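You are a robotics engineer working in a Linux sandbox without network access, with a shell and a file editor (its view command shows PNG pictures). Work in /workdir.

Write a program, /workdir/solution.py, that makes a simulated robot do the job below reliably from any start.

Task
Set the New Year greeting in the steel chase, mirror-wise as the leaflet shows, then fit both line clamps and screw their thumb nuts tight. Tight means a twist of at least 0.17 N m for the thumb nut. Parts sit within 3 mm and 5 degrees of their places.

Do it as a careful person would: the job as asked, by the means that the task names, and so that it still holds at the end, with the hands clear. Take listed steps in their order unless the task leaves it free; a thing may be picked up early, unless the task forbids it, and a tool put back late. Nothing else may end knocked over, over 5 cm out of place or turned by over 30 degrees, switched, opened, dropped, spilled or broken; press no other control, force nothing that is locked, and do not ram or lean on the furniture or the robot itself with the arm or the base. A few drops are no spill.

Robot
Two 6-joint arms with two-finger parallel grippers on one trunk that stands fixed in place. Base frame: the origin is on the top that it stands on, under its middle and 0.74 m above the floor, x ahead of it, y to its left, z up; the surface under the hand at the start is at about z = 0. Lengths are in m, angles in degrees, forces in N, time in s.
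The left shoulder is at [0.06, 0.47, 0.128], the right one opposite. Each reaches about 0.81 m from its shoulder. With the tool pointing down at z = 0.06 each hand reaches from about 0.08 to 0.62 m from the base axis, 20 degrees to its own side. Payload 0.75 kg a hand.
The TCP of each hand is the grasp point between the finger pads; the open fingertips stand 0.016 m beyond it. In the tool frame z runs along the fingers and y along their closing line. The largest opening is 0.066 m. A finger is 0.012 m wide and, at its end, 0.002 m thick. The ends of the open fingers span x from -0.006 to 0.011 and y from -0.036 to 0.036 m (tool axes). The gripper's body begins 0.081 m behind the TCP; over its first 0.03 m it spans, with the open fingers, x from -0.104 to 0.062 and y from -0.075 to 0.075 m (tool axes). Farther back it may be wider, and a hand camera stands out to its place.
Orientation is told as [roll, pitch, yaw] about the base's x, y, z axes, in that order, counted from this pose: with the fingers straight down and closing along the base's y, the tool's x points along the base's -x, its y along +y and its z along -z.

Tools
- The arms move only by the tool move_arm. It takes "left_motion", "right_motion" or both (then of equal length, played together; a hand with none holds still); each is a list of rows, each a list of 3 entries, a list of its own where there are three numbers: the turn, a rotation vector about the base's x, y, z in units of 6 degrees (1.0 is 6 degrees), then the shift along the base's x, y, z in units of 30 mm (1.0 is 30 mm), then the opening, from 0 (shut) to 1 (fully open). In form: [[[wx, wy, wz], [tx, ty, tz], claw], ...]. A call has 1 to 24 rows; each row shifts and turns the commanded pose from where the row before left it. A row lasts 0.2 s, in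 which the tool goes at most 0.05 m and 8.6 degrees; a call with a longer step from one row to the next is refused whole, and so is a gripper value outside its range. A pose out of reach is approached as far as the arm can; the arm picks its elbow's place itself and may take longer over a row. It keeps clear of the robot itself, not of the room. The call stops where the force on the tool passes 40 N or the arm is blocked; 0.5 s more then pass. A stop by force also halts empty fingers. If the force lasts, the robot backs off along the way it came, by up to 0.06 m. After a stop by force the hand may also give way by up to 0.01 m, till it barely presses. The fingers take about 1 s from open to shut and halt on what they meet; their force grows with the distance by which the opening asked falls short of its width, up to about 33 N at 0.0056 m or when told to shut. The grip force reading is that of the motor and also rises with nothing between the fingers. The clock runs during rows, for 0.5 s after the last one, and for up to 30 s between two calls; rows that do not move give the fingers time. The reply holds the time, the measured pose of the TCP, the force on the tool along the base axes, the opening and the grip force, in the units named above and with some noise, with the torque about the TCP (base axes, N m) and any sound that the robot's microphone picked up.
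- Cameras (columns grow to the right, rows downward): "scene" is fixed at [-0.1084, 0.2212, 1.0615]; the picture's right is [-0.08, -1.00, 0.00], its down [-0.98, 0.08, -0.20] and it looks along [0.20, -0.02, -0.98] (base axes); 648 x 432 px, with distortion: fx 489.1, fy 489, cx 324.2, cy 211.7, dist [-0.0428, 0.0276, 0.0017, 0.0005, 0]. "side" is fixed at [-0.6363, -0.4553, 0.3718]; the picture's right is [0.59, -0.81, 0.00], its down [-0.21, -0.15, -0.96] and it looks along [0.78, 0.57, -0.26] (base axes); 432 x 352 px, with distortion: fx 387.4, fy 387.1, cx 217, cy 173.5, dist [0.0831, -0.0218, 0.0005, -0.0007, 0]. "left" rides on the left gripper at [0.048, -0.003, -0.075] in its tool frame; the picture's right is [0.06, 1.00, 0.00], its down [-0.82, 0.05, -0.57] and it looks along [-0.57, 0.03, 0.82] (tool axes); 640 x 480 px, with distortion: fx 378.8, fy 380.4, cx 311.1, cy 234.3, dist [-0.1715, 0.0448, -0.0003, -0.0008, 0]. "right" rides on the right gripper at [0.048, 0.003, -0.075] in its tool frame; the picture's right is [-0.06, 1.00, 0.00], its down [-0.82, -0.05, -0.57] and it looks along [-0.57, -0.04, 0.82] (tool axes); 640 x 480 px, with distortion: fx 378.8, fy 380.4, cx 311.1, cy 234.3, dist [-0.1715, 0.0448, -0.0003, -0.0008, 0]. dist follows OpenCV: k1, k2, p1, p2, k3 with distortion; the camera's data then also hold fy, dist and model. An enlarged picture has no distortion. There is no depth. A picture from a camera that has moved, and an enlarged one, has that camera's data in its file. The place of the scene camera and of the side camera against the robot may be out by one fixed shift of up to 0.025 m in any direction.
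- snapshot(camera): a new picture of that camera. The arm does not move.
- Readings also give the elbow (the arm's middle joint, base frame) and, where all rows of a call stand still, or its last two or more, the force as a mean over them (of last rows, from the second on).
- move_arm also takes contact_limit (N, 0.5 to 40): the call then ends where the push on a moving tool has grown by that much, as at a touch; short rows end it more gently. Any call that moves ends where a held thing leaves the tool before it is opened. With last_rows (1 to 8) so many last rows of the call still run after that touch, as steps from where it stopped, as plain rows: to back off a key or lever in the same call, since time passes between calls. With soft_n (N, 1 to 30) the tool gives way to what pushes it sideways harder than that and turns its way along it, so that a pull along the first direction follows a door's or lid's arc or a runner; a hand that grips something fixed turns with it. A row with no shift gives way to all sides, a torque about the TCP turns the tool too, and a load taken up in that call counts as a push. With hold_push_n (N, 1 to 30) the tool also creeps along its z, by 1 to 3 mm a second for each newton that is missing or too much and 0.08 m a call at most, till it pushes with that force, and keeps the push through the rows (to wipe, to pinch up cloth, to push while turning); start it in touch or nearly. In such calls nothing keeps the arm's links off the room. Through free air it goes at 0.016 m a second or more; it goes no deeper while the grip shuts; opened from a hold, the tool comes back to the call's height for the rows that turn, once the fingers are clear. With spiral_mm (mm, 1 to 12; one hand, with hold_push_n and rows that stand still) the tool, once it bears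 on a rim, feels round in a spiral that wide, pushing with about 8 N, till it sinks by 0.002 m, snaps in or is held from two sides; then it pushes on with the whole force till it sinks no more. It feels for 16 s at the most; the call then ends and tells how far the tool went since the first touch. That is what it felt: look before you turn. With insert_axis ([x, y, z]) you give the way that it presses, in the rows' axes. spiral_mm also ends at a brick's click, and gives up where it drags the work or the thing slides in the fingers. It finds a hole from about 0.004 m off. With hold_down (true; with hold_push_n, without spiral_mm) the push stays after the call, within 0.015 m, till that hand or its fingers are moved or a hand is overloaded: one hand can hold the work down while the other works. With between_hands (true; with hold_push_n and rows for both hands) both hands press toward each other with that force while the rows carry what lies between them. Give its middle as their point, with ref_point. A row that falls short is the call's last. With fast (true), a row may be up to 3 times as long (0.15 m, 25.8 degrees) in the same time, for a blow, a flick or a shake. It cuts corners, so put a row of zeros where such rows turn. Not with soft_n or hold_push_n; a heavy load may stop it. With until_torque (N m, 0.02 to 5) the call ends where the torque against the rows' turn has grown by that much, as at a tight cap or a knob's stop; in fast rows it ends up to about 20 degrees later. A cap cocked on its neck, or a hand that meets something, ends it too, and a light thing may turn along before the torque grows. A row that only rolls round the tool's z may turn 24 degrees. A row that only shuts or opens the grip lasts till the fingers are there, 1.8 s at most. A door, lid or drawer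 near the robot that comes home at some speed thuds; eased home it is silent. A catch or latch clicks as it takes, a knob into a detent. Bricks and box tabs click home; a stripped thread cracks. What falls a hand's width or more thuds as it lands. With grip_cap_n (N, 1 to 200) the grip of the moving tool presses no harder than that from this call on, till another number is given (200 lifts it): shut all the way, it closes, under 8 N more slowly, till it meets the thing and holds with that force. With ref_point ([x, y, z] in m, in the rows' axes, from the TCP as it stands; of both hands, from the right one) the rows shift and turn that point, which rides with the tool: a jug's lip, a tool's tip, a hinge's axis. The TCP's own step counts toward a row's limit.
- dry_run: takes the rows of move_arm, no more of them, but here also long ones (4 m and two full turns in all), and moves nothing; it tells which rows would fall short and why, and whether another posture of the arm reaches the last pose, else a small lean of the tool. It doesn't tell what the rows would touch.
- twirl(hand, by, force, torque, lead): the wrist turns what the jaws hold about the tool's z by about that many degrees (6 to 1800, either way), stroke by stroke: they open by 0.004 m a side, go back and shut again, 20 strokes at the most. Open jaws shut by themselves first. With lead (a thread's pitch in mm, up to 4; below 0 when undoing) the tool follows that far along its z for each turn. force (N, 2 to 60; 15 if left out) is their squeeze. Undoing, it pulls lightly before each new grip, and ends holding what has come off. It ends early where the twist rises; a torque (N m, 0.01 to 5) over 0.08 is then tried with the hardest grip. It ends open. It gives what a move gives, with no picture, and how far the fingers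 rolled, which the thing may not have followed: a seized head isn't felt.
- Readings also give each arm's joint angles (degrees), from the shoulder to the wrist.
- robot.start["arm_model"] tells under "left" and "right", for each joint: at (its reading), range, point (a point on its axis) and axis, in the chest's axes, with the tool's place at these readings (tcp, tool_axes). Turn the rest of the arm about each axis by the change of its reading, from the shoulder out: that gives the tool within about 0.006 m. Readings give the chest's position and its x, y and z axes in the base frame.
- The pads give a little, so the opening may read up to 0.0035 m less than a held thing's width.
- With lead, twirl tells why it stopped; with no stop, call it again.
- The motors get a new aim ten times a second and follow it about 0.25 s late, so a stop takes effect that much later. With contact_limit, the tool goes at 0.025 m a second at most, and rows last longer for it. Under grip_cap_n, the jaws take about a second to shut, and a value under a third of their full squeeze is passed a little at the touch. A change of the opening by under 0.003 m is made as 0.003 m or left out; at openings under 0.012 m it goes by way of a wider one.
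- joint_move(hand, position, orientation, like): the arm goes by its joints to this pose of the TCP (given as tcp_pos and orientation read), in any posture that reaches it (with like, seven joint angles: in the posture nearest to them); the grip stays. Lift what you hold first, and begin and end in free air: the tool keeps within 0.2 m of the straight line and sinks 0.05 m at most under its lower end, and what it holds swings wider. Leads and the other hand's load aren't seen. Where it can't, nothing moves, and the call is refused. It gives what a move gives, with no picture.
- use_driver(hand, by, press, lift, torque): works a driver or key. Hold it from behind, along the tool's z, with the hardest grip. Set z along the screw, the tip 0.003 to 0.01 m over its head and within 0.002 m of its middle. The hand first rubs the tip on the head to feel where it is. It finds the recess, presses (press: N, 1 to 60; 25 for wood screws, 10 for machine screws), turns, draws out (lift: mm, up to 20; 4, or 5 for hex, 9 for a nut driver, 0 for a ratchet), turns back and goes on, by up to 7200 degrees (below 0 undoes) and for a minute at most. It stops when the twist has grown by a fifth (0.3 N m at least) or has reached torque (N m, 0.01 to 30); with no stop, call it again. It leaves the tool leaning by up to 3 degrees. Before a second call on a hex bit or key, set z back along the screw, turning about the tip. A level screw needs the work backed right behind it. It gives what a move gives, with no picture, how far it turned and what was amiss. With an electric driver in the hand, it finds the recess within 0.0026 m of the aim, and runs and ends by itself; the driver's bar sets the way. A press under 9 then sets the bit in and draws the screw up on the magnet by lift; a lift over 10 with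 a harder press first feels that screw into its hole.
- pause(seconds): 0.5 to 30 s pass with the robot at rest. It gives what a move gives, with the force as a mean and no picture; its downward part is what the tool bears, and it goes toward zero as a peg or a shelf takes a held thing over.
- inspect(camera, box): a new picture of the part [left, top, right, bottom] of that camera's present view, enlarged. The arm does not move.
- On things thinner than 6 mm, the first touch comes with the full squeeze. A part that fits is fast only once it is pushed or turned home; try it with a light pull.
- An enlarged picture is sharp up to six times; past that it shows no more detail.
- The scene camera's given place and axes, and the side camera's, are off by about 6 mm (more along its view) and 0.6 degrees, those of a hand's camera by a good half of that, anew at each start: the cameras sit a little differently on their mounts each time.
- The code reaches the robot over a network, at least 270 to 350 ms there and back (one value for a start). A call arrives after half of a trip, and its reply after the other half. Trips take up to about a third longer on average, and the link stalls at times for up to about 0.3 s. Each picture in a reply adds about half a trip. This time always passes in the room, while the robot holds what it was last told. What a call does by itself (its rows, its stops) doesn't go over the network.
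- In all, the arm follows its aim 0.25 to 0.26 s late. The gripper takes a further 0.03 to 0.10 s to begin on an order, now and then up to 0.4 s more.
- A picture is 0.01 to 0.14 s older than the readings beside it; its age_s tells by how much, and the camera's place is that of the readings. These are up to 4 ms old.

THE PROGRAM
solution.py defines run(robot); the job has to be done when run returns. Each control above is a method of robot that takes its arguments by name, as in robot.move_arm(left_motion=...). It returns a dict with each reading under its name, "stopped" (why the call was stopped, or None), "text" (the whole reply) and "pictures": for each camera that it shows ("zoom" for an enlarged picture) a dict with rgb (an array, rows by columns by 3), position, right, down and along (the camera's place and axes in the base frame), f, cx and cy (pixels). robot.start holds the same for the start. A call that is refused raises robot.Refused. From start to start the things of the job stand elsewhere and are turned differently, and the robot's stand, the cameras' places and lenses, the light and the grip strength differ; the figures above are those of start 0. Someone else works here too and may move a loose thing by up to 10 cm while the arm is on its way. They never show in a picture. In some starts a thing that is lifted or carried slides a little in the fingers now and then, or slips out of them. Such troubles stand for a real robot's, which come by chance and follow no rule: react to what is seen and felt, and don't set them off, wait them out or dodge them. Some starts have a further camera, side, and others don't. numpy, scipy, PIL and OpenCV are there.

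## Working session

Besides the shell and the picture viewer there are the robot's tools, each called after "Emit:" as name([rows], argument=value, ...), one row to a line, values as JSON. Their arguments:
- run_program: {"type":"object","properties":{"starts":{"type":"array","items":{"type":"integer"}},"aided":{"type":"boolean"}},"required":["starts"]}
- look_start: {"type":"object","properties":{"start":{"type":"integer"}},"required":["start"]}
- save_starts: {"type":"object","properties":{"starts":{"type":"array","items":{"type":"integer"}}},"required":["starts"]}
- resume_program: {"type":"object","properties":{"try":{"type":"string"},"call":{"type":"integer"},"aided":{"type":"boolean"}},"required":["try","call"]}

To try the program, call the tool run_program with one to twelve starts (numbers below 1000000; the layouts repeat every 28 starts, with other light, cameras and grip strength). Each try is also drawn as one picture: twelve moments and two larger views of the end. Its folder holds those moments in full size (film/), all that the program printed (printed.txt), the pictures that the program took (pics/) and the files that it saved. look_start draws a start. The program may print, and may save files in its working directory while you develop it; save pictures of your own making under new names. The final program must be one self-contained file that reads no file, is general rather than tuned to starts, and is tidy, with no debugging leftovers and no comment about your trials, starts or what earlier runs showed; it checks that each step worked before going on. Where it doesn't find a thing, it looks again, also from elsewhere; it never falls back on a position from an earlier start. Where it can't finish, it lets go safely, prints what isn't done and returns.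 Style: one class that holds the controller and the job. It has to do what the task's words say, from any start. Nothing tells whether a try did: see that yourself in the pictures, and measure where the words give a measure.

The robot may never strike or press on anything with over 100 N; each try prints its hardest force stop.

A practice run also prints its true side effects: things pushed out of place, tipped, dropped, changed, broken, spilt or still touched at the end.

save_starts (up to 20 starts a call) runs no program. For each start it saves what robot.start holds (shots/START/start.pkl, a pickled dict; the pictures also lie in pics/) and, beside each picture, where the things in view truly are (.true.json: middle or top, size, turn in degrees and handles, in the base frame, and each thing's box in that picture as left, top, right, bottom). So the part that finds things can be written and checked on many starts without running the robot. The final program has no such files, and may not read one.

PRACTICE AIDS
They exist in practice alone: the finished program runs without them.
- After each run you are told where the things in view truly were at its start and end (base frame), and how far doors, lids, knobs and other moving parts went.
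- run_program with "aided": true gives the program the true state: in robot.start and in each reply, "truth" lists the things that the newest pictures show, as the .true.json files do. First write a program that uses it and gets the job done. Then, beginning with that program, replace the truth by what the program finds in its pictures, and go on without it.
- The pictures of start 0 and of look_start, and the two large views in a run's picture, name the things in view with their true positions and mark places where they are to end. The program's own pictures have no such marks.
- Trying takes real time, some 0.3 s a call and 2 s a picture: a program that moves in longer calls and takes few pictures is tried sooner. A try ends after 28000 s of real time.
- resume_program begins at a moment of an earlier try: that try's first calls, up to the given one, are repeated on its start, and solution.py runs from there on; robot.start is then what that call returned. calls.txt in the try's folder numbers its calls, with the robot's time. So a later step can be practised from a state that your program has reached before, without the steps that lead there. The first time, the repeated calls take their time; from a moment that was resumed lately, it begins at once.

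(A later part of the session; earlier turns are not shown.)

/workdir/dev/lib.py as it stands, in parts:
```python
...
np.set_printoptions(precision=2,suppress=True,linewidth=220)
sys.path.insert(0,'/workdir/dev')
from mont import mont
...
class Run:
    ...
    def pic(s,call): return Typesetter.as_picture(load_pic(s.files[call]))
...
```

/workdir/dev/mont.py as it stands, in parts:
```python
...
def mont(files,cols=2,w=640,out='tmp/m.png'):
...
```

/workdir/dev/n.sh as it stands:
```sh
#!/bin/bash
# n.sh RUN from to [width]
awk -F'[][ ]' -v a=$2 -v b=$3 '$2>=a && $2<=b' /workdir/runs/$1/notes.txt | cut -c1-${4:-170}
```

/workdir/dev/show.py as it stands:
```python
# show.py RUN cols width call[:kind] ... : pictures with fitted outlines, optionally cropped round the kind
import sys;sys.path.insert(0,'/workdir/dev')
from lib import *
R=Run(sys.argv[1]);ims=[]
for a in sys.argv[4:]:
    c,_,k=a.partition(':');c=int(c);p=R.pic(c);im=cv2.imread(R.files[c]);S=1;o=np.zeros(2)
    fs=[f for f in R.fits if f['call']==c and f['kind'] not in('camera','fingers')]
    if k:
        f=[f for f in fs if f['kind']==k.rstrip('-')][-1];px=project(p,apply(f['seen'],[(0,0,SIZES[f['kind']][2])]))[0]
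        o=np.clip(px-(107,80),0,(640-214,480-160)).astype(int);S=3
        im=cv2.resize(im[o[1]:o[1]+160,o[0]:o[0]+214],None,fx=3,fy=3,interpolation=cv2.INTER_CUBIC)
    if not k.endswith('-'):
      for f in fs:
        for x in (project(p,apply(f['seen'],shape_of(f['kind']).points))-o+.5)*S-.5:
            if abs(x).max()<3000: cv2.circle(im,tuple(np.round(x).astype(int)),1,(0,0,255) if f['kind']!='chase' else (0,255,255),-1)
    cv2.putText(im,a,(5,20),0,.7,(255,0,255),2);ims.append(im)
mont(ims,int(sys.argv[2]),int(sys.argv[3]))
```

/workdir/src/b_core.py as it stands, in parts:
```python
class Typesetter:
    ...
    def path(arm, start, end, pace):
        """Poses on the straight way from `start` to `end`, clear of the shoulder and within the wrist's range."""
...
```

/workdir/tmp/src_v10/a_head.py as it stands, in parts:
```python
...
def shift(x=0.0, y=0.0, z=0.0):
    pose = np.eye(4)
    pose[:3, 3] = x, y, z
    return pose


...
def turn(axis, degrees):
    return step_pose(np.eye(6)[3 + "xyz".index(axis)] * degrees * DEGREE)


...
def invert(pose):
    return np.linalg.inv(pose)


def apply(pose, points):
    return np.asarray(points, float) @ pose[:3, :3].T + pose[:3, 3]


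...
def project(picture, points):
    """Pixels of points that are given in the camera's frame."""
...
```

Emit:
run_program(starts=[1054,1055,1056,1057,1058,1059,1060,1061,1063,1064,1065,1066], aided=true)

```text
start 1054: the program ran to its end; ended at 1044 s after 753 calls; force stops 0; side effects: none; picture: runs/044_start1054/film.png
truly, at the start (base frame, m): steel type chase middle [0.219, -0.007, 0.015], turned -56.0 degrees; blank spacer middle [0.232, -0.177, 0.017], turned -89.0 degrees; letter h type middle [0.239, 0.295, 0.019], turned -90.0 degrees; letter a type middle [0.139, 0.244, 0.019], turned -90.0 degrees; letter p type middle [0.182, -0.178, 0.019], turned -89.0 degrees; letter p type middle [0.089, 0.296, 0.019], turned -90.0 degrees; letter y type middle [0.189, 0.191, 0.019], turned -90.0 degrees; blank spacer middle [0.089, 0.192, 0.017], turned -90.0 degrees; line clamp middle [0.239, 0.22, 0.013], turned -90.0 degrees; star type middle [0.183, -0.23, 0.019], turned -89.0 degrees; figure two type middle [0.233, -0.229, 0.019], turned -89.0 degrees; figure nought type middle [0.134, -0.282, 0.019], turned -89.0 degrees; figure two type middle [0.089, 0.244, 0.019], turned -90.0 degrees; figure seven type middle [0.132, -0.178, 0.019], turned -89.0 degrees; star type middle [0.139, 0.296, 0.019], turned -90.0 degrees; line clamp middle [0.283, -0.204, 0.013], turned -89.0 degrees
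truly, at the end (base frame, m): steel type chase middle [0.219, -0.007, 0.015], turned -56.0 degrees; blank spacer middle [0.262, -0.034, 0.018], turned -56.0 degrees; letter h type middle [0.255, -0.022, 0.02], turned -56.0 degrees; letter a type middle [0.245, -0.008, 0.02], turned -56.0 degrees; letter p type middle [0.236, 0.005, 0.02], turned -56.0 degrees; letter p type middle [0.228, 0.017, 0.02], turned -56.0 degrees; letter y type middle [0.219, 0.03, 0.02], turned -56.0 degrees; blank spacer middle [0.212, 0.041, 0.018], turned -56.0 degrees; line clamp middle [0.195, 0.065, 0.014], turned 124.0 degrees; star type middle [0.179, 0.014, 0.02], turned -55.0 degrees; figure two type middle [0.197, -0.012, 0.02], turned -56.0 degrees; figure nought type middle [0.205, -0.024, 0.02], turned -56.0 degrees; figure two type middle [0.212, -0.035, 0.02], turned -56.0 degrees; figure seven type middle [0.189, -0.001, 0.02], turned -55.0 degrees; star type middle [0.223, -0.05, 0.02], turned -56.0 degrees; line clamp middle [0.243, -0.08, 0.014], turned -56.0 degrees
The greeting is set, both clamps are fitted and both nuts are tight.
worst [1. 1. 0.]
cpu 78 setbacks 1 ['339:the 2 is not where it was']

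start 1055: the program ran to its end; ended at 1056 s after 765 calls; force stops 0; side effects: none; picture: runs/044_start1055/film.png
truly, at the start (base frame, m): steel type chase middle [0.204, 0.023, 0.015], turned -65.0 degrees; blank spacer middle [0.233, -0.198, 0.017], turned -94.0 degrees; letter h type middle [0.317, 0.305, 0.019], turned -106.0 degrees; letter a type middle [0.207, 0.282, 0.019], turned -106.0 degrees; letter p type middle [0.183, -0.194, 0.019], turned -94.0 degrees; letter p type middle [0.173, 0.345, 0.019], turned -106.0 degrees; letter y type middle [0.241, 0.218, 0.019], turned -106.0 degrees; blank spacer middle [0.145, 0.245, 0.017], turned -106.0 degrees; line clamp middle [0.297, 0.233, 0.013], turned -106.0 degrees; star type middle [0.179, -0.246, 0.019], turned -94.0 degrees; figure two type middle [0.229, -0.249, 0.019], turned -94.0 degrees; figure nought type middle [0.125, -0.294, 0.019], turned -94.0 degrees; figure two type middle [0.159, 0.295, 0.019], turned -106.0 degrees; figure seven type middle [0.133, -0.19, 0.019], turned -94.0 degrees; star type middle [0.221, 0.332, 0.019], turned -106.0 degrees; line clamp middle [0.281, -0.229, 0.013], turned -94.0 degrees
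truly, at the end (base frame, m): steel type chase middle [0.204, 0.022, 0.015], turned -65.0 degrees; blank spacer middle [0.204, 0.072, 0.018], turned -66.0 degrees; letter h type middle [0.236, 0.002, 0.02], turned -65.0 degrees; letter a type middle [0.229, 0.017, 0.02], turned -65.0 degrees; letter p type middle [0.216, 0.045, 0.02], turned -65.0 degrees; letter p type middle [0.222, 0.032, 0.02], turned -65.0 degrees; letter y type middle [0.21, 0.06, 0.02], turned -65.0 degrees; blank spacer middle [0.242, -0.011, 0.018], turned -65.0 degrees; line clamp middle [0.192, 0.098, 0.014], turned 115.0 degrees; star type middle [0.201, -0.02, 0.02], turned -65.0 degrees; figure two type middle [0.181, 0.021, 0.02], turned -65.0 degrees; figure nought type middle [0.187, 0.009, 0.02], turned -65.0 degrees; figure two type middle [0.192, -0.004, 0.02], turned -65.0 degrees; figure seven type middle [0.176, 0.033, 0.02], turned -65.0 degrees; star type middle [0.168, 0.049, 0.02], turned -65.0 degrees; line clamp middle [0.216, -0.053, 0.014], turned -65.0 degrees
The greeting is set, both clamps are fitted and both nuts are tight.
worst [1.8 1.  0. ]
cpu 75 setbacks 1 ['395:the clamp is not where it was']

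start 1056: the program ran to its end; ended at 1012 s after 764 calls; force stops 0; side effects: none; picture: runs/044_start1056/film.png
truly, at the start (base frame, m): steel type chase middle [0.27, 0.054, 0.015], turned -88.0 degrees; blank spacer middle [0.172, -0.105, 0.017], turned -91.0 degrees; letter h type middle [0.324, 0.351, 0.019], turned -94.0 degrees; letter a type middle [0.22, 0.306, 0.019], turned -94.0 degrees; letter p type middle [0.122, -0.104, 0.019], turned -91.0 degrees; letter p type middle [0.174, 0.361, 0.019], turned -94.0 degrees; letter y type middle [0.267, 0.251, 0.019], turned -94.0 degrees; blank spacer middle [0.167, 0.258, 0.017], turned -94.0 degrees; line clamp middle [0.318, 0.276, 0.013], turned -94.0 degrees; star type middle [0.121, -0.156, 0.019], turned -91.0 degrees; figure two type middle [0.171, -0.157, 0.019], turned -91.0 degrees; figure nought type middle [0.07, -0.206, 0.019], turned -91.0 degrees; figure two type middle [0.17, 0.309, 0.019], turned -94.0 degrees; figure seven type middle [0.073, -0.103, 0.019], turned -91.0 degrees; star type middle [0.224, 0.358, 0.019], turned -94.0 degrees; line clamp middle [0.222, -0.134, 0.013], turned -91.0 degrees
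truly, at the end (base frame, m): steel type chase middle [0.27, 0.054, 0.015], turned -88.0 degrees; blank spacer middle [0.289, 0.099, 0.018], turned -88.0 degrees; letter h type middle [0.293, 0.022, 0.02], turned -88.0 degrees; letter a type middle [0.292, 0.039, 0.02], turned -88.0 degrees; letter p type middle [0.291, 0.07, 0.02], turned -88.0 degrees; letter p type middle [0.291, 0.055, 0.02], turned -88.0 degrees; letter y type middle [0.29, 0.086, 0.02], turned -88.0 degrees; blank spacer middle [0.293, 0.008, 0.018], turned -88.0 degrees; line clamp middle [0.288, 0.129, 0.014], turned 92.0 degrees; star type middle [0.251, 0.015, 0.02], turned -87.0 degrees; figure two type middle [0.25, 0.033, 0.02], turned -87.0 degrees; figure nought type middle [0.249, 0.047, 0.02], turned -88.0 degrees; figure two type middle [0.249, 0.061, 0.02], turned -88.0 degrees; figure seven type middle [0.248, 0.075, 0.02], turned -88.0 degrees; star type middle [0.247, 0.092, 0.02], turned -88.0 degrees; line clamp middle [0.252, -0.021, 0.014], turned -88.0 degrees
The greeting is set, both clamps are fitted and both nuts are tight.
worst [1.1 1.  0. ]
cpu 71 setbacks 0 []

start 1057: the program ran to its end; ended at 1063 s after 787 calls; force stops 0; side effects: none; picture: runs/044_start1057/film.png
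truly, at the start (base frame, m): steel type chase middle [0.266, 0.018, 0.015], turned -103.0 degrees; blank spacer middle [0.221, -0.188, 0.017], turned -95.0 degrees; letter h type middle [0.333, 0.34, 0.019], turned -97.0 degrees; letter a type middle [0.227, 0.299, 0.019], turned -97.0 degrees; letter p type middle [0.171, -0.184, 0.019], turned -95.0 degrees; letter p type middle [0.184, 0.357, 0.019], turned -97.0 degrees; letter y type middle [0.271, 0.242, 0.019], turned -97.0 degrees; blank spacer middle [0.172, 0.253, 0.017], turned -97.0 degrees; line clamp middle [0.324, 0.265, 0.013], turned -97.0 degrees; star type middle [0.166, -0.235, 0.019], turned -95.0 degrees; figure two type middle [0.216, -0.24, 0.019], turned -95.0 degrees; figure nought type middle [0.112, -0.283, 0.019], turned -95.0 degrees; figure two type middle [0.178, 0.305, 0.019], turned -97.0 degrees; figure seven type middle [0.121, -0.179, 0.019], turned -95.0 degrees; star type middle [0.233, 0.351, 0.019], turned -97.0 degrees; line clamp middle [0.268, -0.22, 0.013], turned -95.0 degrees
truly, at the end (base frame, m): steel type chase middle [0.266, 0.018, 0.015], turned -103.0 degrees; blank spacer middle [0.277, -0.032, 0.018], turned -103.0 degrees; letter h type middle [0.279, -0.018, 0.02], turned -103.0 degrees; letter a type middle [0.284, -0.002, 0.02], turned -103.0 degrees; letter p type middle [0.29, 0.028, 0.02], turned -103.0 degrees; letter p type middle [0.287, 0.014, 0.02], turned -103.0 degrees; letter y type middle [0.294, 0.043, 0.02], turned -103.0 degrees; blank spacer middle [0.297, 0.057, 0.018], turned -103.0 degrees; line clamp middle [0.303, 0.084, 0.014], turned 77.0 degrees; star type middle [0.237, -0.015, 0.02], turned -103.0 degrees; figure two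 type middle [0.241, 0.004, 0.02], turned -103.0 degrees; figure nought type middle [0.245, 0.017, 0.02], turned -103.0 degrees; figure two type middle [0.248, 0.03, 0.02], turned -103.0 degrees; figure seven type middle [0.251, 0.044, 0.02], turned -103.0 degrees; star type middle [0.254, 0.061, 0.02], turned -103.0 degrees; line clamp middle [0.229, -0.049, 0.014], turned -102.0 degrees
The greeting is set, both clamps are fitted and both nuts are tight.
worst [1.3 1.  0. ]
cpu 77 setbacks 1 []

start 1058: the program ran to its end; ended at 1071 s after 757 calls; force stops 0; side effects: none; picture: runs/044_start1058/film.png
truly, at the start (base frame, m): steel type chase middle [0.222, 0.021, 0.015], turned -74.0 degrees; blank spacer middle [0.189, -0.186, 0.017], turned -74.0 degrees; letter h type middle [0.257, 0.36, 0.019], turned -78.0 degrees; letter a type middle [0.17, 0.288, 0.019], turned -78.0 degrees; letter p type middle [0.141, -0.2, 0.019], turned -74.0 degrees; letter p type middle [0.11, 0.328, 0.019], turned -78.0 degrees; letter y type middle [0.23, 0.248, 0.019], turned -78.0 degrees; blank spacer middle [0.133, 0.227, 0.017], turned -78.0 degrees; line clamp middle [0.273, 0.287, 0.013], turned -78.0 degrees; star type middle [0.155, -0.25, 0.019], turned -74.0 degrees; figure two type middle [0.203, -0.236, 0.019], turned -74.0 degrees; figure nought type middle [0.122, -0.314, 0.019], turned -74.0 degrees; figure two type middle [0.121, 0.278, 0.019], turned -78.0 degrees; figure seven type middle [0.093, -0.214, 0.019], turned -74.0 degrees; star type middle [0.159, 0.339, 0.019], turned -78.0 degrees; line clamp middle [0.244, -0.199, 0.013], turned -74.0 degrees
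truly, at the end (base frame, m): steel type chase middle [0.222, 0.021, 0.015], turned -74.0 degrees; blank spacer middle [0.255, -0.018, 0.018], turned -74.0 degrees; letter h type middle [0.251, -0.005, 0.02], turned -74.0 degrees; letter a type middle [0.246, 0.012, 0.02], turned -74.0 degrees; letter p type middle [0.242, 0.027, 0.02], turned -74.0 degrees; letter p type middle [0.238, 0.041, 0.02], turned -74.0 degrees; letter y type middle [0.234, 0.056, 0.02], turned -76.0 degrees; blank spacer middle [0.23, 0.07, 0.018], turned -74.0 degrees; line clamp middle [0.222, 0.097, 0.014], turned 106.0 degrees; star type middle [0.212, -0.021, 0.02], turned -74.0 degrees; figure two type middle [0.2, 0.023, 0.02], turned -74.0 degrees; figure nought type middle [0.203, 0.01, 0.02], turned -74.0 degrees; figure two type middle [0.207, -0.003, 0.02], turned -74.0 degrees; figure seven type middle [0.196, 0.036, 0.02], turned -74.0 degrees; star type middle [0.191, 0.053, 0.02], turned -74.0 degrees; line clamp middle [0.222, -0.055, 0.014], turned -74.0 degrees
The greeting is set, both clamps are fitted and both nuts are tight.
worst [1.2 2.  0. ]
cpu 75 setbacks 0 []

start 1059: the program ran to its end; ended at 974 s after 761 calls; force stops 0; side effects: none; picture: runs/044_start1059/film.png
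truly, at the start (base frame, m): steel type chase middle [0.167, 0.0, 0.015], turned -95.0 degrees; blank spacer middle [0.168, -0.203, 0.017], turned -108.0 degrees; letter h type middle [0.202, 0.308, 0.019], turned -90.0 degrees; letter a type middle [0.102, 0.256, 0.019], turned -90.0 degrees; letter p type middle [0.121, -0.187, 0.019], turned -108.0 degrees; letter p type middle [0.052, 0.308, 0.019], turned -90.0 degrees; letter y type middle [0.152, 0.204, 0.019], turned -90.0 degrees; blank spacer middle [0.052, 0.204, 0.017], turned -90.0 degrees; line clamp middle [0.202, 0.234, 0.013], turned -90.0 degrees; star type middle [0.104, -0.237, 0.019], turned -108.0 degrees; figure two type middle [0.152, -0.252, 0.019], turned -108.0 degrees; figure nought type middle [0.041, -0.271, 0.019], turned -108.0 degrees; figure two type middle [0.052, 0.256, 0.019], turned -90.0 degrees; figure seven type middle [0.073, -0.172, 0.019], turned -108.0 degrees; star type middle [0.102, 0.308, 0.019], turned -90.0 degrees; line clamp middle [0.207, -0.245, 0.013], turned -108.0 degrees
truly, at the end (base frame, m): steel type chase middle [0.167, 0.0, 0.015], turned -95.0 degrees; blank spacer middle [0.183, -0.047, 0.018], turned -95.0 degrees; letter h type middle [0.185, -0.034, 0.02], turned -95.0 degrees; letter a type middle [0.186, -0.017, 0.02], turned -95.0 degrees; letter p type middle [0.187, -0.001, 0.02], turned -95.0 degrees; letter p type middle [0.189, 0.014, 0.02], turned -95.0 degrees; letter y type middle [0.191, 0.029, 0.02], turned -97.0 degrees; blank spacer middle [0.192, 0.042, 0.018], turned -96.0 degrees; line clamp middle [0.195, 0.071, 0.014], turned 84.0 degrees; star type middle [0.15, 0.042, 0.02], turned -95.0 degrees; figure two type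 middle [0.147, 0.011, 0.02], turned -95.0 degrees; figure nought type middle [0.145, -0.003, 0.02], turned -95.0 degrees; figure two type middle [0.144, -0.017, 0.02], turned -95.0 degrees; figure seven type middle [0.148, 0.024, 0.02], turned -95.0 degrees; star type middle [0.142, -0.035, 0.02], turned -95.0 degrees; line clamp middle [0.139, -0.071, 0.014], turned -96.0 degrees
The greeting is set, both clamps are fitted and both nuts are tight.
worst [1.7 2.  0. ]
cpu 67 setbacks 1 []

start 1060: the program ran to its end; ended at 1165 s after 849 calls; force stops 0; side effects: none; picture: runs/044_start1060/film.png
truly, at the start (base frame, m): steel type chase middle [0.208, -0.033, 0.015], turned -82.0 degrees; blank spacer middle [0.152, -0.216, 0.017], turned -87.0 degrees; letter h type middle [0.212, 0.332, 0.019], turned -68.0 degrees; letter a type middle [0.138, 0.247, 0.019], turned -68.0 degrees; letter p type middle [0.102, -0.218, 0.019], turned -87.0 degrees; letter p type middle [0.073, 0.277, 0.019], turned -68.0 degrees; letter y type middle [0.204, 0.217, 0.019], turned -68.0 degrees; blank spacer middle [0.111, 0.18, 0.017], turned -68.0 degrees; line clamp middle [0.24, 0.262, 0.013], turned -68.0 degrees; star type middle [0.104, -0.27, 0.019], turned -87.0 degrees; figure two type middle [0.154, -0.268, 0.019], turned -87.0 degrees; figure nought type middle [0.057, -0.325, 0.019], turned -87.0 degrees; figure two type middle [0.092, 0.228, 0.019], turned -68.0 degrees; figure seven type middle [0.052, -0.221, 0.019], turned -87.0 degrees; star type middle [0.119, 0.295, 0.019], turned -68.0 degrees; line clamp middle [0.203, -0.241, 0.013], turned -87.0 degrees
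truly, at the end (base frame, m): steel type chase middle [0.208, -0.033, 0.015], turned -82.0 degrees; blank spacer middle [0.235, -0.076, 0.018], turned -82.0 degrees; letter h type middle [0.233, -0.062, 0.02], turned -82.0 degrees; letter a type middle [0.231, -0.045, 0.02], turned -82.0 degrees; letter p type middle [0.228, -0.029, 0.02], turned -82.0 degrees; letter p type middle [0.226, -0.015, 0.02], turned -82.0 degrees; letter y type middle [0.224, 0.001, 0.02], turned -82.0 degrees; blank spacer middle [0.222, 0.014, 0.018], turned -82.0 degrees; line clamp middle [0.197, -0.109, 0.014], turned -82.0 degrees; star type middle [0.181, 0.003, 0.02], turned -82.0 degrees; figure two type middle [0.186, -0.028, 0.02], turned -82.0 degrees; figure nought type middle [0.188, -0.041, 0.02], turned -82.0 degrees; figure two type middle [0.189, -0.055, 0.02], turned -82.0 degrees; figure seven type middle [0.184, -0.015, 0.02], turned -82.0 degrees; star type middle [0.192, -0.073, 0.02], turned -82.0 degrees; line clamp middle [0.218, 0.043, 0.014], turned 99.0 degrees
The greeting is set, both clamps are fitted and both nuts are tight.
worst [1.3 1.  0. ]
cpu 76 setbacks 4 ['435:the star has come out of the slot', '459:the fingers do not get into place', '470:the fingers do not get into place']

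start 1061: the program ran to its end; ended at 1048 s after 763 calls; force stops 0; side effects: none; picture: runs/044_start1061/film.png
truly, at the start (base frame, m): steel type chase middle [0.16, -0.021, 0.015], turned -114.0 degrees; blank spacer middle [0.196, -0.196, 0.017], turned -91.0 degrees; letter h type middle [0.213, 0.285, 0.019], turned -102.0 degrees; letter a type middle [0.104, 0.255, 0.019], turned -102.0 degrees; letter p type middle [0.146, -0.195, 0.019], turned -91.0 degrees; letter p type middle [0.066, 0.316, 0.019], turned -102.0 degrees; letter y type middle [0.142, 0.193, 0.019], turned -102.0 degrees; blank spacer middle [0.045, 0.214, 0.017], turned -102.0 degrees; line clamp middle [0.197, 0.211, 0.013], turned -102.0 degrees; star type middle [0.145, -0.247, 0.019], turned -91.0 degrees; figure two type middle [0.195, -0.248, 0.019], turned -91.0 degrees; figure nought type middle [0.094, -0.298, 0.019], turned -91.0 degrees; figure two type middle [0.056, 0.265, 0.019], turned -102.0 degrees; figure seven type middle [0.096, -0.194, 0.019], turned -91.0 degrees; star type middle [0.115, 0.306, 0.019], turned -102.0 degrees; line clamp middle [0.246, -0.224, 0.013], turned -91.0 degrees
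truly, at the end (base frame, m): steel type chase middle [0.16, -0.021, 0.015], turned -113.0 degrees; blank spacer middle [0.161, -0.072, 0.018], turned -113.0 degrees; letter h type middle [0.166, -0.059, 0.02], turned -113.0 degrees; letter a type middle [0.173, -0.044, 0.02], turned -113.0 degrees; letter p type middle [0.179, -0.029, 0.02], turned -113.0 degrees; letter p type middle [0.185, -0.016, 0.02], turned -113.0 degrees; letter y type middle [0.191, -0.001, 0.02], turned -115.0 degrees; blank spacer middle [0.196, 0.012, 0.018], turned -113.0 degrees; line clamp middle [0.208, 0.039, 0.014], turned 67.0 degrees; star type middle [0.156, 0.024, 0.02], turned -113.0 degrees; figure two type middle [0.144, -0.005, 0.02], turned -113.0 degrees; figure nought type middle [0.138, -0.018, 0.02], turned -113.0 degrees; figure two type middle [0.132, -0.031, 0.02], turned -113.0 degrees; figure seven type middle [0.149, 0.007, 0.02], turned -113.0 degrees; star type middle [0.125, -0.048, 0.02], turned -113.0 degrees; line clamp middle [0.112, -0.08, 0.014], turned -113.0 degrees
The greeting is set, both clamps are fitted and both nuts are tight.
worst [1.5 2.  0. ]
cpu 73 setbacks 2 ['602:the nut is not where it was']

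start 1063: the program ran to its end; ended at 1108 s after 793 calls; force stops 0; side effects: none; picture: runs/044_start1063/film.png
truly, at the start (base frame, m): steel type chase middle [0.215, -0.01, 0.015], turned -122.0 degrees; blank spacer middle [0.201, -0.195, 0.017], turned -82.0 degrees; letter h type middle [0.288, 0.26, 0.019], turned -108.0 degrees; letter a type middle [0.177, 0.242, 0.019], turned -108.0 degrees; letter p type middle [0.151, -0.202, 0.019], turned -82.0 degrees; letter p type middle [0.145, 0.307, 0.019], turned -108.0 degrees; letter y type middle [0.208, 0.177, 0.019], turned -108.0 degrees; blank spacer middle [0.113, 0.208, 0.017], turned -108.0 degrees; line clamp middle [0.265, 0.189, 0.013], turned -108.0 degrees; star type middle [0.158, -0.253, 0.019], turned -82.0 degrees; figure two type middle [0.208, -0.247, 0.019], turned -82.0 degrees; figure nought type middle [0.116, -0.312, 0.019], turned -82.0 degrees; figure two type middle [0.129, 0.257, 0.019], turned -108.0 degrees; figure seven type middle [0.102, -0.209, 0.019], turned -82.0 degrees; star type middle [0.193, 0.291, 0.019], turned -108.0 degrees; line clamp middle [0.254, -0.216, 0.013], turned -82.0 degrees
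truly, at the end (base frame, m): steel type chase middle [0.215, -0.01, 0.015], turned -122.0 degrees; blank spacer middle [0.208, -0.06, 0.018], turned -122.0 degrees; letter h type middle [0.216, -0.049, 0.02], turned -122.0 degrees; letter a type middle [0.225, -0.034, 0.02], turned -122.0 degrees; letter p type middle [0.234, -0.02, 0.02], turned -122.0 degrees; letter p type middle [0.242, -0.007, 0.02], turned -122.0 degrees; letter y type middle [0.25, 0.006, 0.02], turned -122.0 degrees; blank spacer middle [0.257, 0.017, 0.018], turned -122.0 degrees; line clamp middle [0.273, 0.042, 0.014], turned 58.0 degrees; star type middle [0.177, -0.031, 0.02], turned -123.0 degrees; figure two type middle [0.202, 0.009, 0.02], turned -123.0 degrees; figure nought type middle [0.194, -0.003, 0.02], turned -122.0 degrees; figure two type middle [0.187, -0.015, 0.02], turned -122.0 degrees; figure seven type middle [0.209, 0.02, 0.02], turned -123.0 degrees; star type middle [0.218, 0.035, 0.02], turned -122.0 degrees; line clamp middle [0.158, -0.06, 0.014], turned -123.0 degrees
The greeting is set, both clamps are fitted and both nuts are tight.
worst [1.4 1.  0. ]
cpu 73 setbacks 1 ['339:the 2 is not where it was']

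start 1064: the program ran to its end; ended at 1065 s after 771 calls; force stops 0; side effects: none; picture: runs/044_start1064/film.png
truly, at the start (base frame, m): steel type chase middle [0.193, 0.018, 0.015], turned -102.0 degrees; blank spacer middle [0.129, -0.194, 0.017], turned -100.0 degrees; letter h type middle [0.18, 0.332, 0.019], turned -84.0 degrees; letter a type middle [0.086, 0.27, 0.019], turned -84.0 degrees; letter p type middle [0.08, -0.186, 0.019], turned -100.0 degrees; letter p type middle [0.031, 0.317, 0.019], turned -84.0 degrees; letter y type middle [0.141, 0.223, 0.019], turned -84.0 degrees; blank spacer middle [0.042, 0.213, 0.017], turned -84.0 degrees; line clamp middle [0.188, 0.258, 0.013], turned -84.0 degrees; star type middle [0.071, -0.237, 0.019], turned -100.0 degrees; figure two type middle [0.12, -0.246, 0.019], turned -100.0 degrees; figure nought type middle [0.013, -0.28, 0.019], turned -100.0 degrees; figure two type middle [0.036, 0.265, 0.019], turned -84.0 degrees; figure seven type middle [0.031, -0.177, 0.019], turned -100.0 degrees; star type middle [0.081, 0.322, 0.019], turned -84.0 degrees; line clamp middle [0.174, -0.23, 0.013], turned -100.0 degrees
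truly, at the end (base frame, m): steel type chase middle [0.193, 0.019, 0.015], turned -101.0 degrees; blank spacer middle [0.204, -0.031, 0.018], turned -101.0 degrees; letter h type middle [0.207, -0.017, 0.02], turned -101.0 degrees; letter a type middle [0.21, 0.0, 0.02], turned -101.0 degrees; letter p type middle [0.213, 0.015, 0.02], turned -101.0 degrees; letter p type middle [0.216, 0.03, 0.02], turned -102.0 degrees; letter y type middle [0.219, 0.045, 0.02], turned -102.0 degrees; blank spacer middle [0.221, 0.058, 0.018], turned -101.0 degrees; line clamp middle [0.227, 0.086, 0.014], turned 79.0 degrees; star type middle [0.165, -0.015, 0.02], turned -101.0 degrees; figure two type middle [0.168, 0.003, 0.02], turned -101.0 degrees; figure nought type middle [0.171, 0.017, 0.02], turned -102.0 degrees; figure two type middle [0.173, 0.031, 0.02], turned -102.0 degrees; figure seven type middle [0.176, 0.044, 0.02], turned -101.0 degrees; star type middle [0.179, 0.062, 0.02], turned -101.0 degrees; line clamp middle [0.158, -0.05, 0.014], turned -101.0 degrees
The greeting is set, both clamps are fitted and both nuts are tight.
worst [1.6 1.  0. ]
cpu 65 setbacks 0 []

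start 1065: the program ran to its end; ended at 1043 s after 752 calls; force stops 0; side effects: none; picture: runs/044_start1065/film.png
truly, at the start (base frame, m): steel type chase middle [0.221, -0.006, 0.015], turned -119.0 degrees; blank spacer middle [0.211, -0.186, 0.017], turned -86.0 degrees; letter h type middle [0.177, 0.324, 0.019], turned -66.0 degrees; letter a type middle [0.107, 0.235, 0.019], turned -66.0 degrees; letter p type middle [0.161, -0.19, 0.019], turned -86.0 degrees; letter p type middle [0.04, 0.262, 0.019], turned -66.0 degrees; letter y type middle [0.174, 0.208, 0.019], turned -66.0 degrees; blank spacer middle [0.083, 0.167, 0.017], turned -66.0 degrees; line clamp middle [0.207, 0.256, 0.013], turned -66.0 degrees; star type middle [0.165, -0.242, 0.019], turned -86.0 degrees; figure two type middle [0.215, -0.238, 0.019], turned -86.0 degrees; figure nought type middle [0.119, -0.297, 0.019], turned -86.0 degrees; figure two type middle [0.061, 0.215, 0.019], turned -66.0 degrees; figure seven type middle [0.111, -0.193, 0.019], turned -86.0 degrees; star type middle [0.085, 0.283, 0.019], turned -66.0 degrees; line clamp middle [0.263, -0.21, 0.013], turned -86.0 degrees
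truly, at the end (base frame, m): steel type chase middle [0.221, -0.006, 0.015], turned -119.0 degrees; blank spacer middle [0.217, -0.056, 0.018], turned -119.0 degrees; letter h type middle [0.224, -0.044, 0.02], turned -119.0 degrees; letter a type middle [0.232, -0.029, 0.02], turned -119.0 degrees; letter p type middle [0.24, -0.015, 0.02], turned -119.0 degrees; letter p type middle [0.246, -0.002, 0.02], turned -119.0 degrees; letter y type middle [0.254, 0.011, 0.02], turned -119.0 degrees; blank spacer middle [0.261, 0.023, 0.018], turned -119.0 degrees; line clamp middle [0.274, 0.048, 0.014], turned 61.0 degrees; star type middle [0.184, -0.029, 0.02], turned -119.0 degrees; figure two type middle [0.206, 0.012, 0.02], turned -119.0 degrees; figure nought type middle [0.2, 0.0, 0.02], turned -119.0 degrees; figure two type middle [0.193, -0.012, 0.02], turned -119.0 degrees; figure seven type middle [0.213, 0.024, 0.02], turned -119.0 degrees; star type middle [0.221, 0.039, 0.02], turned -119.0 degrees; line clamp middle [0.167, -0.06, 0.014], turned -119.0 degrees
The greeting is set, both clamps are fitted and both nuts are tight.
worst [1.4 0.  0. ]
cpu 74 setbacks 0 []

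start 1066: the program ran to its end; ended at 1080 s after 819 calls; force stops 0; side effects: none; picture: runs/044_start1066/film.png
truly, at the start (base frame, m): steel type chase middle [0.212, -0.006, 0.015], turned -107.0 degrees; blank spacer middle [0.217, -0.206, 0.017], turned -97.0 degrees; letter h type middle [0.165, 0.337, 0.019], turned -60.0 degrees; letter a type middle [0.104, 0.242, 0.019], turned -60.0 degrees; letter p type middle [0.167, -0.2, 0.019], turned -97.0 degrees; letter p type middle [0.035, 0.262, 0.019], turned -60.0 degrees; letter y type middle [0.174, 0.222, 0.019], turned -60.0 degrees; blank spacer middle [0.087, 0.172, 0.017], turned -60.0 degrees; line clamp middle [0.202, 0.273, 0.013], turned -60.0 degrees; star type middle [0.161, -0.251, 0.019], turned -97.0 degrees; figure two type middle [0.21, -0.258, 0.019], turned -97.0 degrees; figure nought type middle [0.104, -0.296, 0.019], turned -97.0 degrees; figure two type middle [0.061, 0.217, 0.019], turned -60.0 degrees; figure seven type middle [0.118, -0.193, 0.019], turned -97.0 degrees; star type middle [0.078, 0.287, 0.019], turned -60.0 degrees; line clamp middle [0.263, -0.24, 0.013], turned -97.0 degrees
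truly, at the end (base frame, m): steel type chase middle [0.211, -0.005, 0.015], turned -107.0 degrees; blank spacer middle [0.218, -0.056, 0.018], turned -107.0 degrees; letter h type middle [0.222, -0.043, 0.02], turned -107.0 degrees; letter a type middle [0.227, -0.026, 0.02], turned -107.0 degrees; letter p type middle [0.236, 0.003, 0.02], turned -107.0 degrees; letter p type middle [0.232, -0.011, 0.02], turned -107.0 degrees; letter y type middle [0.24, 0.019, 0.02], turned -107.0 degrees; blank spacer middle [0.244, 0.031, 0.018], turned -107.0 degrees; line clamp middle [0.253, 0.059, 0.014], turned 73.0 degrees; star type middle [0.18, -0.036, 0.02], turned -107.0 degrees; figure two type middle [0.193, 0.008, 0.02], turned -107.0 degrees; figure nought type middle [0.189, -0.005, 0.02], turned -107.0 degrees; figure two type middle [0.185, -0.018, 0.02], turned -107.0 degrees; figure seven type middle [0.197, 0.021, 0.02], turned -107.0 degrees; star type middle [0.202, 0.039, 0.02], turned -107.0 degrees; line clamp middle [0.17, -0.07, 0.014], turned -107.0 degrees
The greeting is set, both clamps are fitted and both nuts are tight.
worst [  1.3   0.  180. ]
cpu 86 setbacks 2 []
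```

```bash
cd /workdir; grep -E "LUMP|plan .* (lump|space)|SETBACK|TRUTH" runs/044_start1066/notes.txt | cut -c1-170; dev/n.sh 044_start1060 395 500 150 | grep -E "LUMP|plan|SETBACK|STEP|picked|above|sunk|arrive|release|PLACED|STOP"; grep -h WRING runs/044_*/notes.txt | awk '{printf "%s ",$4}'
```

```text
[81 121s]  plan right space cost 0.0 head 180 tilt 0 [ 214.8 -195.9]
[227 314s]  plan left space cost 0.0 head -0 tilt 0 [ 83.3 175.8]
[431 584s] SETBACK the clamp slipped out
[440 596s]  LUMP clamp [ 224.2 -136.3] [ 224.3 -136.8    0.   -31.3] [42.5 17.4] true clamp [ 228. -141.    6.] tilt 180
[441 596s]  plan right lump cost 3.1 head 180 tilt 0 [ 221.4 -134.9] -> [ 213.4 -202.6    7. ] J [ -0.  52. -84.] [ 0. 49. -0.]
[458 628s]  LUMP clamp [ 213.4 -202.6] none true clamp [ 216. -206.   13.] tilt 180
[469 643s] SETBACK the clamp slipped out
[819 1079s] TRUTH space:1.1/0/0 H:1.2/0/0 A:0.9/0/0 P:1.3/0/0 P:1.1/0/0 Y:0.6/0/0 space:0.6/0/0 star:0.7/0/0 7:0.8/0/0 2:0.9/0/0 0:0.6/0/0 2:0.5/0/0 star:0.7/0/0 clamp:0.
[395 559s]  plan left 2 cost 1.7 head -0 tilt -8 [ 95.7 224.1]
[401 568s]   arrive [-0.6 -1.5  0.7] calls 1
[403 570s]   picked [ 0.4  0.  -1.5] op 16.8 N 33.2
[410 580s]   above [ 22.8 -20.1  20.2   0.3   0.1  -0.1] err [-2.1  0.7  0.2] F [2.7 0.1 3.9] op 16.8
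[412 586s] STOP stopped in row 2 (left hand): it sank and bears again, or is held from two sides; the comm
[412 586s]   sunk/2 [ 28.1 -20.4   7.3  -0.3  -0.9   0. ] err [0. 0. 0.] F [-2.6  0.3  2.1] op 16.8
[413 588s]   release [ 20.2 -21.    7.6  -0.2  -0.1   0. ] err [ 0.2  0.1 -0.4] F [15.3  2.2 -0. ] op 16.8
[416 590s]   PLACED 2 [-0.3 -0.1 -0.   0.1  0.  -0.3] chase [210.9 -34.1 -81.6]
[416 590s] STEP 12 star
[417 590s]  plan left star cost 3.2 head -0 tilt 0 [123.2 291.2]
[424 601s]   arrive [-0.9  0.5  1.9] calls 1
[426 603s]   picked [ 1.1  0.  -2.3] op 17.1 N 32.8
[433 613s]   above [ 42.5 -21.   18.7   0.    0.1  -0. ] err [-0.8  0.  -1.3] F [10.8  1.6  0.7] op 17.1
[434 615s]   sunk/1 [ 43.5 -20.9  13.2   0.1  -0.3   0. ] err [-0.   0.1  2.7] F [5.6 0.2 2.4] op 17.1
[435 616s] SETBACK the star has come out of the slot
[436 618s] STEP 12 star
[442 624s]   above [ 43.5 -21.4  21.4  -0.1  -0.1   0.2] err [ 0.1 -0.4  1.4] F [8.4 1.9 2.3] op 17.1
[443 626s]   sunk/1 [ 42.9 -20.9   9.9   0.1  -0.3  -0. ] err [-0.6  0.1 -0.6] F [3.4 0.4 1.6] op 17.1
[444 628s]   release [ 38.4 -20.8   8.8   0.1  -0.2   0. ] err [-0.1  0.2  0.8] F [19.3  1.6 -1.8] op 17.1
[447 630s]   PLACED star [-0.4  0.1 -0.   0.   0.   0.2] chase [211.3 -34.  -81.6]
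[447 630s] STEP 13 clamp
[448 630s]  plan left clamp cost 1.2 head 180 tilt 0 [240.7 261.6]
[459 648s] SETBACK the fingers do not get into place
[459 648s]   arrive [ 2.8 -1.5  0.5] calls 4
[460 650s] STEP 13 clamp
[461 650s]  plan left clamp cost 2.2 head 180 tilt 0 [243.1 258.5]
[470 661s] SETBACK the fingers do not get into place
[470 661s]   arrive [ 4.1 -1.1  0.3] calls 4
[471 662s] STEP 13 clamp
[475 669s]  plan right clamp cost 2.5 head -0 tilt -8 [ 207.6 -249.6]
[481 678s]   arrive [ 0.4 -0.9  0.2] calls 1
[483 680s]   picked [-0.2  0.  -0.9] op 17.4 N 32.7
[491 694s]   above [-72.2  21.4  31.1  -4.5   0.1 179.5] err [ 1.3  0.5 -2.4] F [-16.    7.9  -2. ] op 17.4
[492 696s]   sunk/1 [ -73.5   21.7   25.4    3.3    0.5 -179.9] err [0.3 0.6 2. ] F [-1.2  1.1  2.9] op 17.4
[495 703s]   sunk/1 [ -73.6   21.4   11.7   -0.3    0.2 -179.8] err [0.2 0.4 1.2] F [-13.2   8.   -1.7] op 17.4
[496 704s]   release [ -73.5   21.5   11.7   -0.3    0.4 -179.8] err [0.3 0.4 3.2] F [ 3.1 -1.4  4.9] op 17.4
[499 707s]   PLACED clamp [-0.2 -0.   0.1 -0.  -0.2  0.5] chase [210.3 -34.1 -81.7]
[499 707s] STEP 14 clamp
0.34 0.34 0.39 0.34 0.27 0.29 0.33 0.34 0.34 0.33 0.38 0.39 0.36 0.32 0.35 0.41 0.28 0.24 0.27 0.15 0.35 0.39 0.34 0.41 0.37 0.37 
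```

```bash
cd /workdir; dev/n.sh 044_start1066 415 545 190 | grep -E "clamp|picked|SETBACK|STEP" | cut -c1-150 | head -50; grep TRUTH runs/044_start1066/notes.txt | cut -c140-260
```

```text
[417 562s]    track clamp  OK sh 0.90 vis 0.86 like 0.97 surp 1.1 [-0.9 -0.5  1.8  0.1  0.   0.2]
[417 562s]   PLACED clamp [-0.3 -0.5  0.1  0.1  0.   0.2] chase [ 206.7   -2.7 -107.2]
[417 562s] STEP 14 clamp
[421 569s]  plan right clamp cost 0.2 head 180 tilt 0 [ 261.7 -237.4]
[424 574s]    spot [ 262.  -234.9] 16 clamp:0.96@260,-236,7/-97
[424 574s]    track clamp  OK sh 1.00 vis 1.00 like 1.00 surp 1.2 [ 0.9 -0.   1.9 -0.  -0.2  0. ]
[426 576s]    track clamp  OK sh 0.92 vis 1.00 like 1.00 surp 1.2 [ 0.8 -0.2  1.7  0.  -0.1 -0. ]
[428 578s]    track clamp  OK sh 0.97 vis 1.00 like 1.00 surp 1.4 [ 1.1  0.   1.6  0.  -0.2 -0. ]
[429 580s]   picked [ 0.2  0.  -0.9] op 17.4 N 33.2
[431 584s] SETBACK the clamp slipped out
[432 585s] STEP 14 clamp
[436 589s]    spot [ 217.6 -161.4] 90 clamp:0.95@224,-136,0/-30
[440 596s]    spot [ 224.2 -136.3] 30 clamp:0.92@225,-137,0/-31
[440 596s]  LUMP clamp [ 224.2 -136.3] [ 224.3 -136.8    0.   -31.3] [42.5 17.4] true clamp [ 228. -141.    6.] tilt 180
[447 611s]   picked [-0.5  0.  -0.7] op 17.0 N 33.0
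[458 628s]    spot [ 213.4 -202.6] 30 clamp:0.94@213,-202,7/-120
[458 628s]  LUMP clamp [ 213.4 -202.6] none true clamp [ 216. -206.   13.] tilt 180
[459 628s]  plan right clamp cost 0.0 head 180 tilt 0 [ 211.6 -204.4]
[463 635s]    spot [ 212.8 -202.3] 16 clamp:0.97@213,-202,7/-120
[463 635s]    track clamp  OK sh 1.00 vis 1.00 like 1.00 surp 0.9 [ 0.7 -0.   1.3 -0.  -0.2  0. ]
[465 638s]    track clamp  OK sh 0.97 vis 1.00 like 1.00 surp 1.1 [ 0.6  0.1  1.  -0.  -0.1 -0.1]
[467 639s]    track clamp  OK sh 0.96 vis 1.00 like 1.00 surp 1.0 [ 0.5 -0.   1.1  0.  -0.1 -0. ]
[468 641s]   picked [ 0.4  0.  -1.8] op 17.4 N 33.0
[469 643s] SETBACK the clamp slipped out
[470 644s] STEP 14 clamp
[474 647s]    spot [ 213.7 -204.3] 90 clamp:0.96@212,-206,7/-123
[475 647s]  plan right clamp cost 0.0 head 180 tilt 0 [ 211.  -207.9]
[478 653s]    spot [ 212.4 -205.8] 16 clamp:0.95@212,-206,7/-123
[478 653s]    track clamp  OK sh 1.00 vis 1.00 like 1.00 surp 0.8 [ 0.6 -0.   1.   0.  -0.2  0. ]
[480 656s]    track clamp  OK sh 0.97 vis 1.00 like 1.00 surp 0.9 [ 0.4  0.1  0.9 -0.  -0.1 -0. ]
[482 657s]    track clamp  OK sh 0.97 vis 1.00 like 1.00 surp 0.9 [ 0.5  0.   1.  -0.  -0.1 -0. ]
[483 659s]   picked [ 0.   0.  -1.1] op 17.4 N 32.7
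[487 664s]    track clamp held OK sh 0.78 vis 0.66 like 1.00 surp 1.1 [ 1.1  0.1  1.3  0.1  0.4 -0. ]
[489 666s]    track clamp held OK sh 0.86 vis 0.65 like 1.00 surp 0.8 [ 0.8 -0.   1.1  0.1 -0.1 -0. ]
[496 676s]    track clamp  OK sh 0.88 vis 0.87 like 0.93 surp 1.0 [ 0.5 -0.1  1.8  0.  -0.1 -0.1]
[496 676s]   PLACED clamp [-0.2 -0.   0.1  0.  -0.1 -0.1] chase [ 207.    -2.7 -107.1]
[496 676s] STEP 15 nut
[508 695s]   picked [-1.2  0.  -1.4] op 23.3 N 32.9
2:0.5/0/0 star:0.7/0/0 clamp:0.5/0/0 clamp:0.9/0/180
```

```bash
cd /workdir; python dev/show.py 044_start1066 3 600 424:clamp- 426:clamp- 428:clamp- 463:clamp- 465:clamp- 458
```

```text
(no output)
```

View /workdir/tmp/m.png

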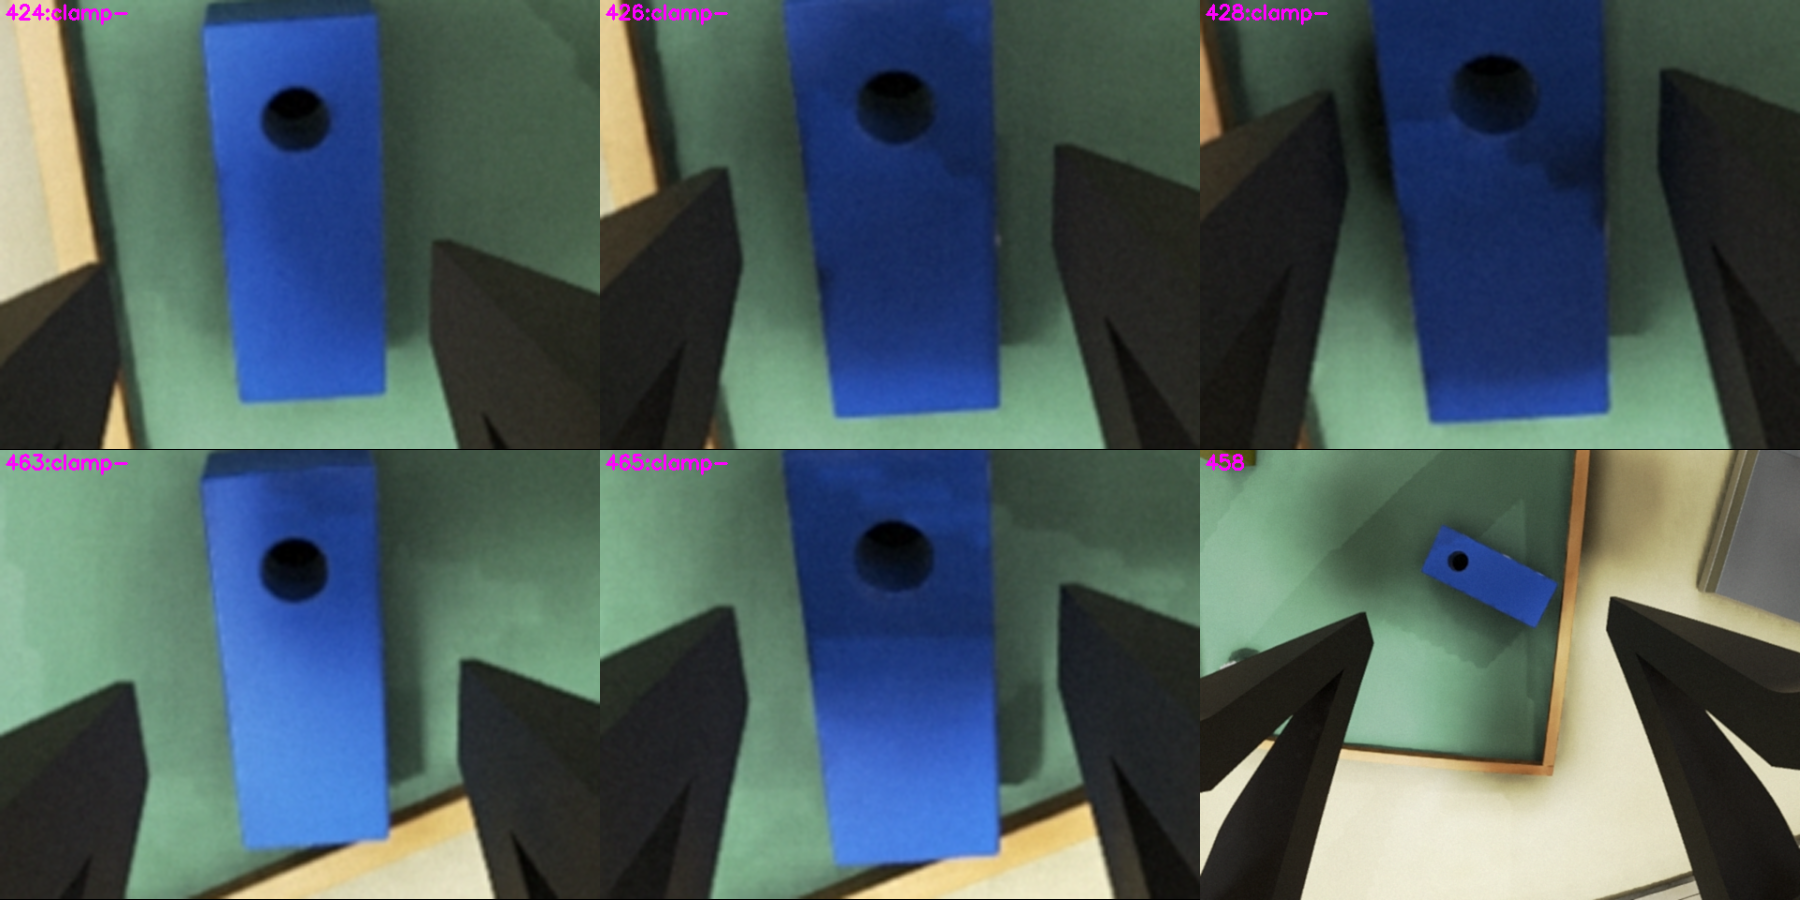

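```bash
cd /workdir; cat > tmp/d3.py <<'E'
import sys;sys.path.insert(0,'/workdir/dev')
from lib import *
R=Run('044_start1066');ims=[]
C=[f for f in R.fits if f['kind']=='camera']
def crop(c,P,yaw):
    p=R.pic(c['call']);cam=c['tool']@c['seat'];q=apply(invert(cam),[P]);px=project(p,q)[0]
    if q[0,2]<30 or not(70<px[0]<570 and 55<px[1]<425): return None
    e=apply(invert(shift(*P)@turn('z',yaw)),cam[:3,3]);im=cv2.imread(R.files[c['call']]);x,y=px.astype(int)
    im=cv2.resize(im[y-52:y+52,x-68:x+68],None,fx=4,fy=4,interpolation=cv2.INTER_CUBIC);cv2.putText(im,f"{c['call']} {e.round()}",(5,20),0,.6,(255,0,255),2)
    return e[1]/e[2],im
L=[r for c in C if c['call']<380 for P,yaw in(((260,-236,13),-97),((199,276,13),-60)) if (r:=crop(c,P,yaw))]
L.sort(key=lambda r:r[0]);ims=[r[1] for r in L[:4]+L[-4:]]
mont(ims,4,430)
E
python tmp/d3.py
```

```text
(no output)
```

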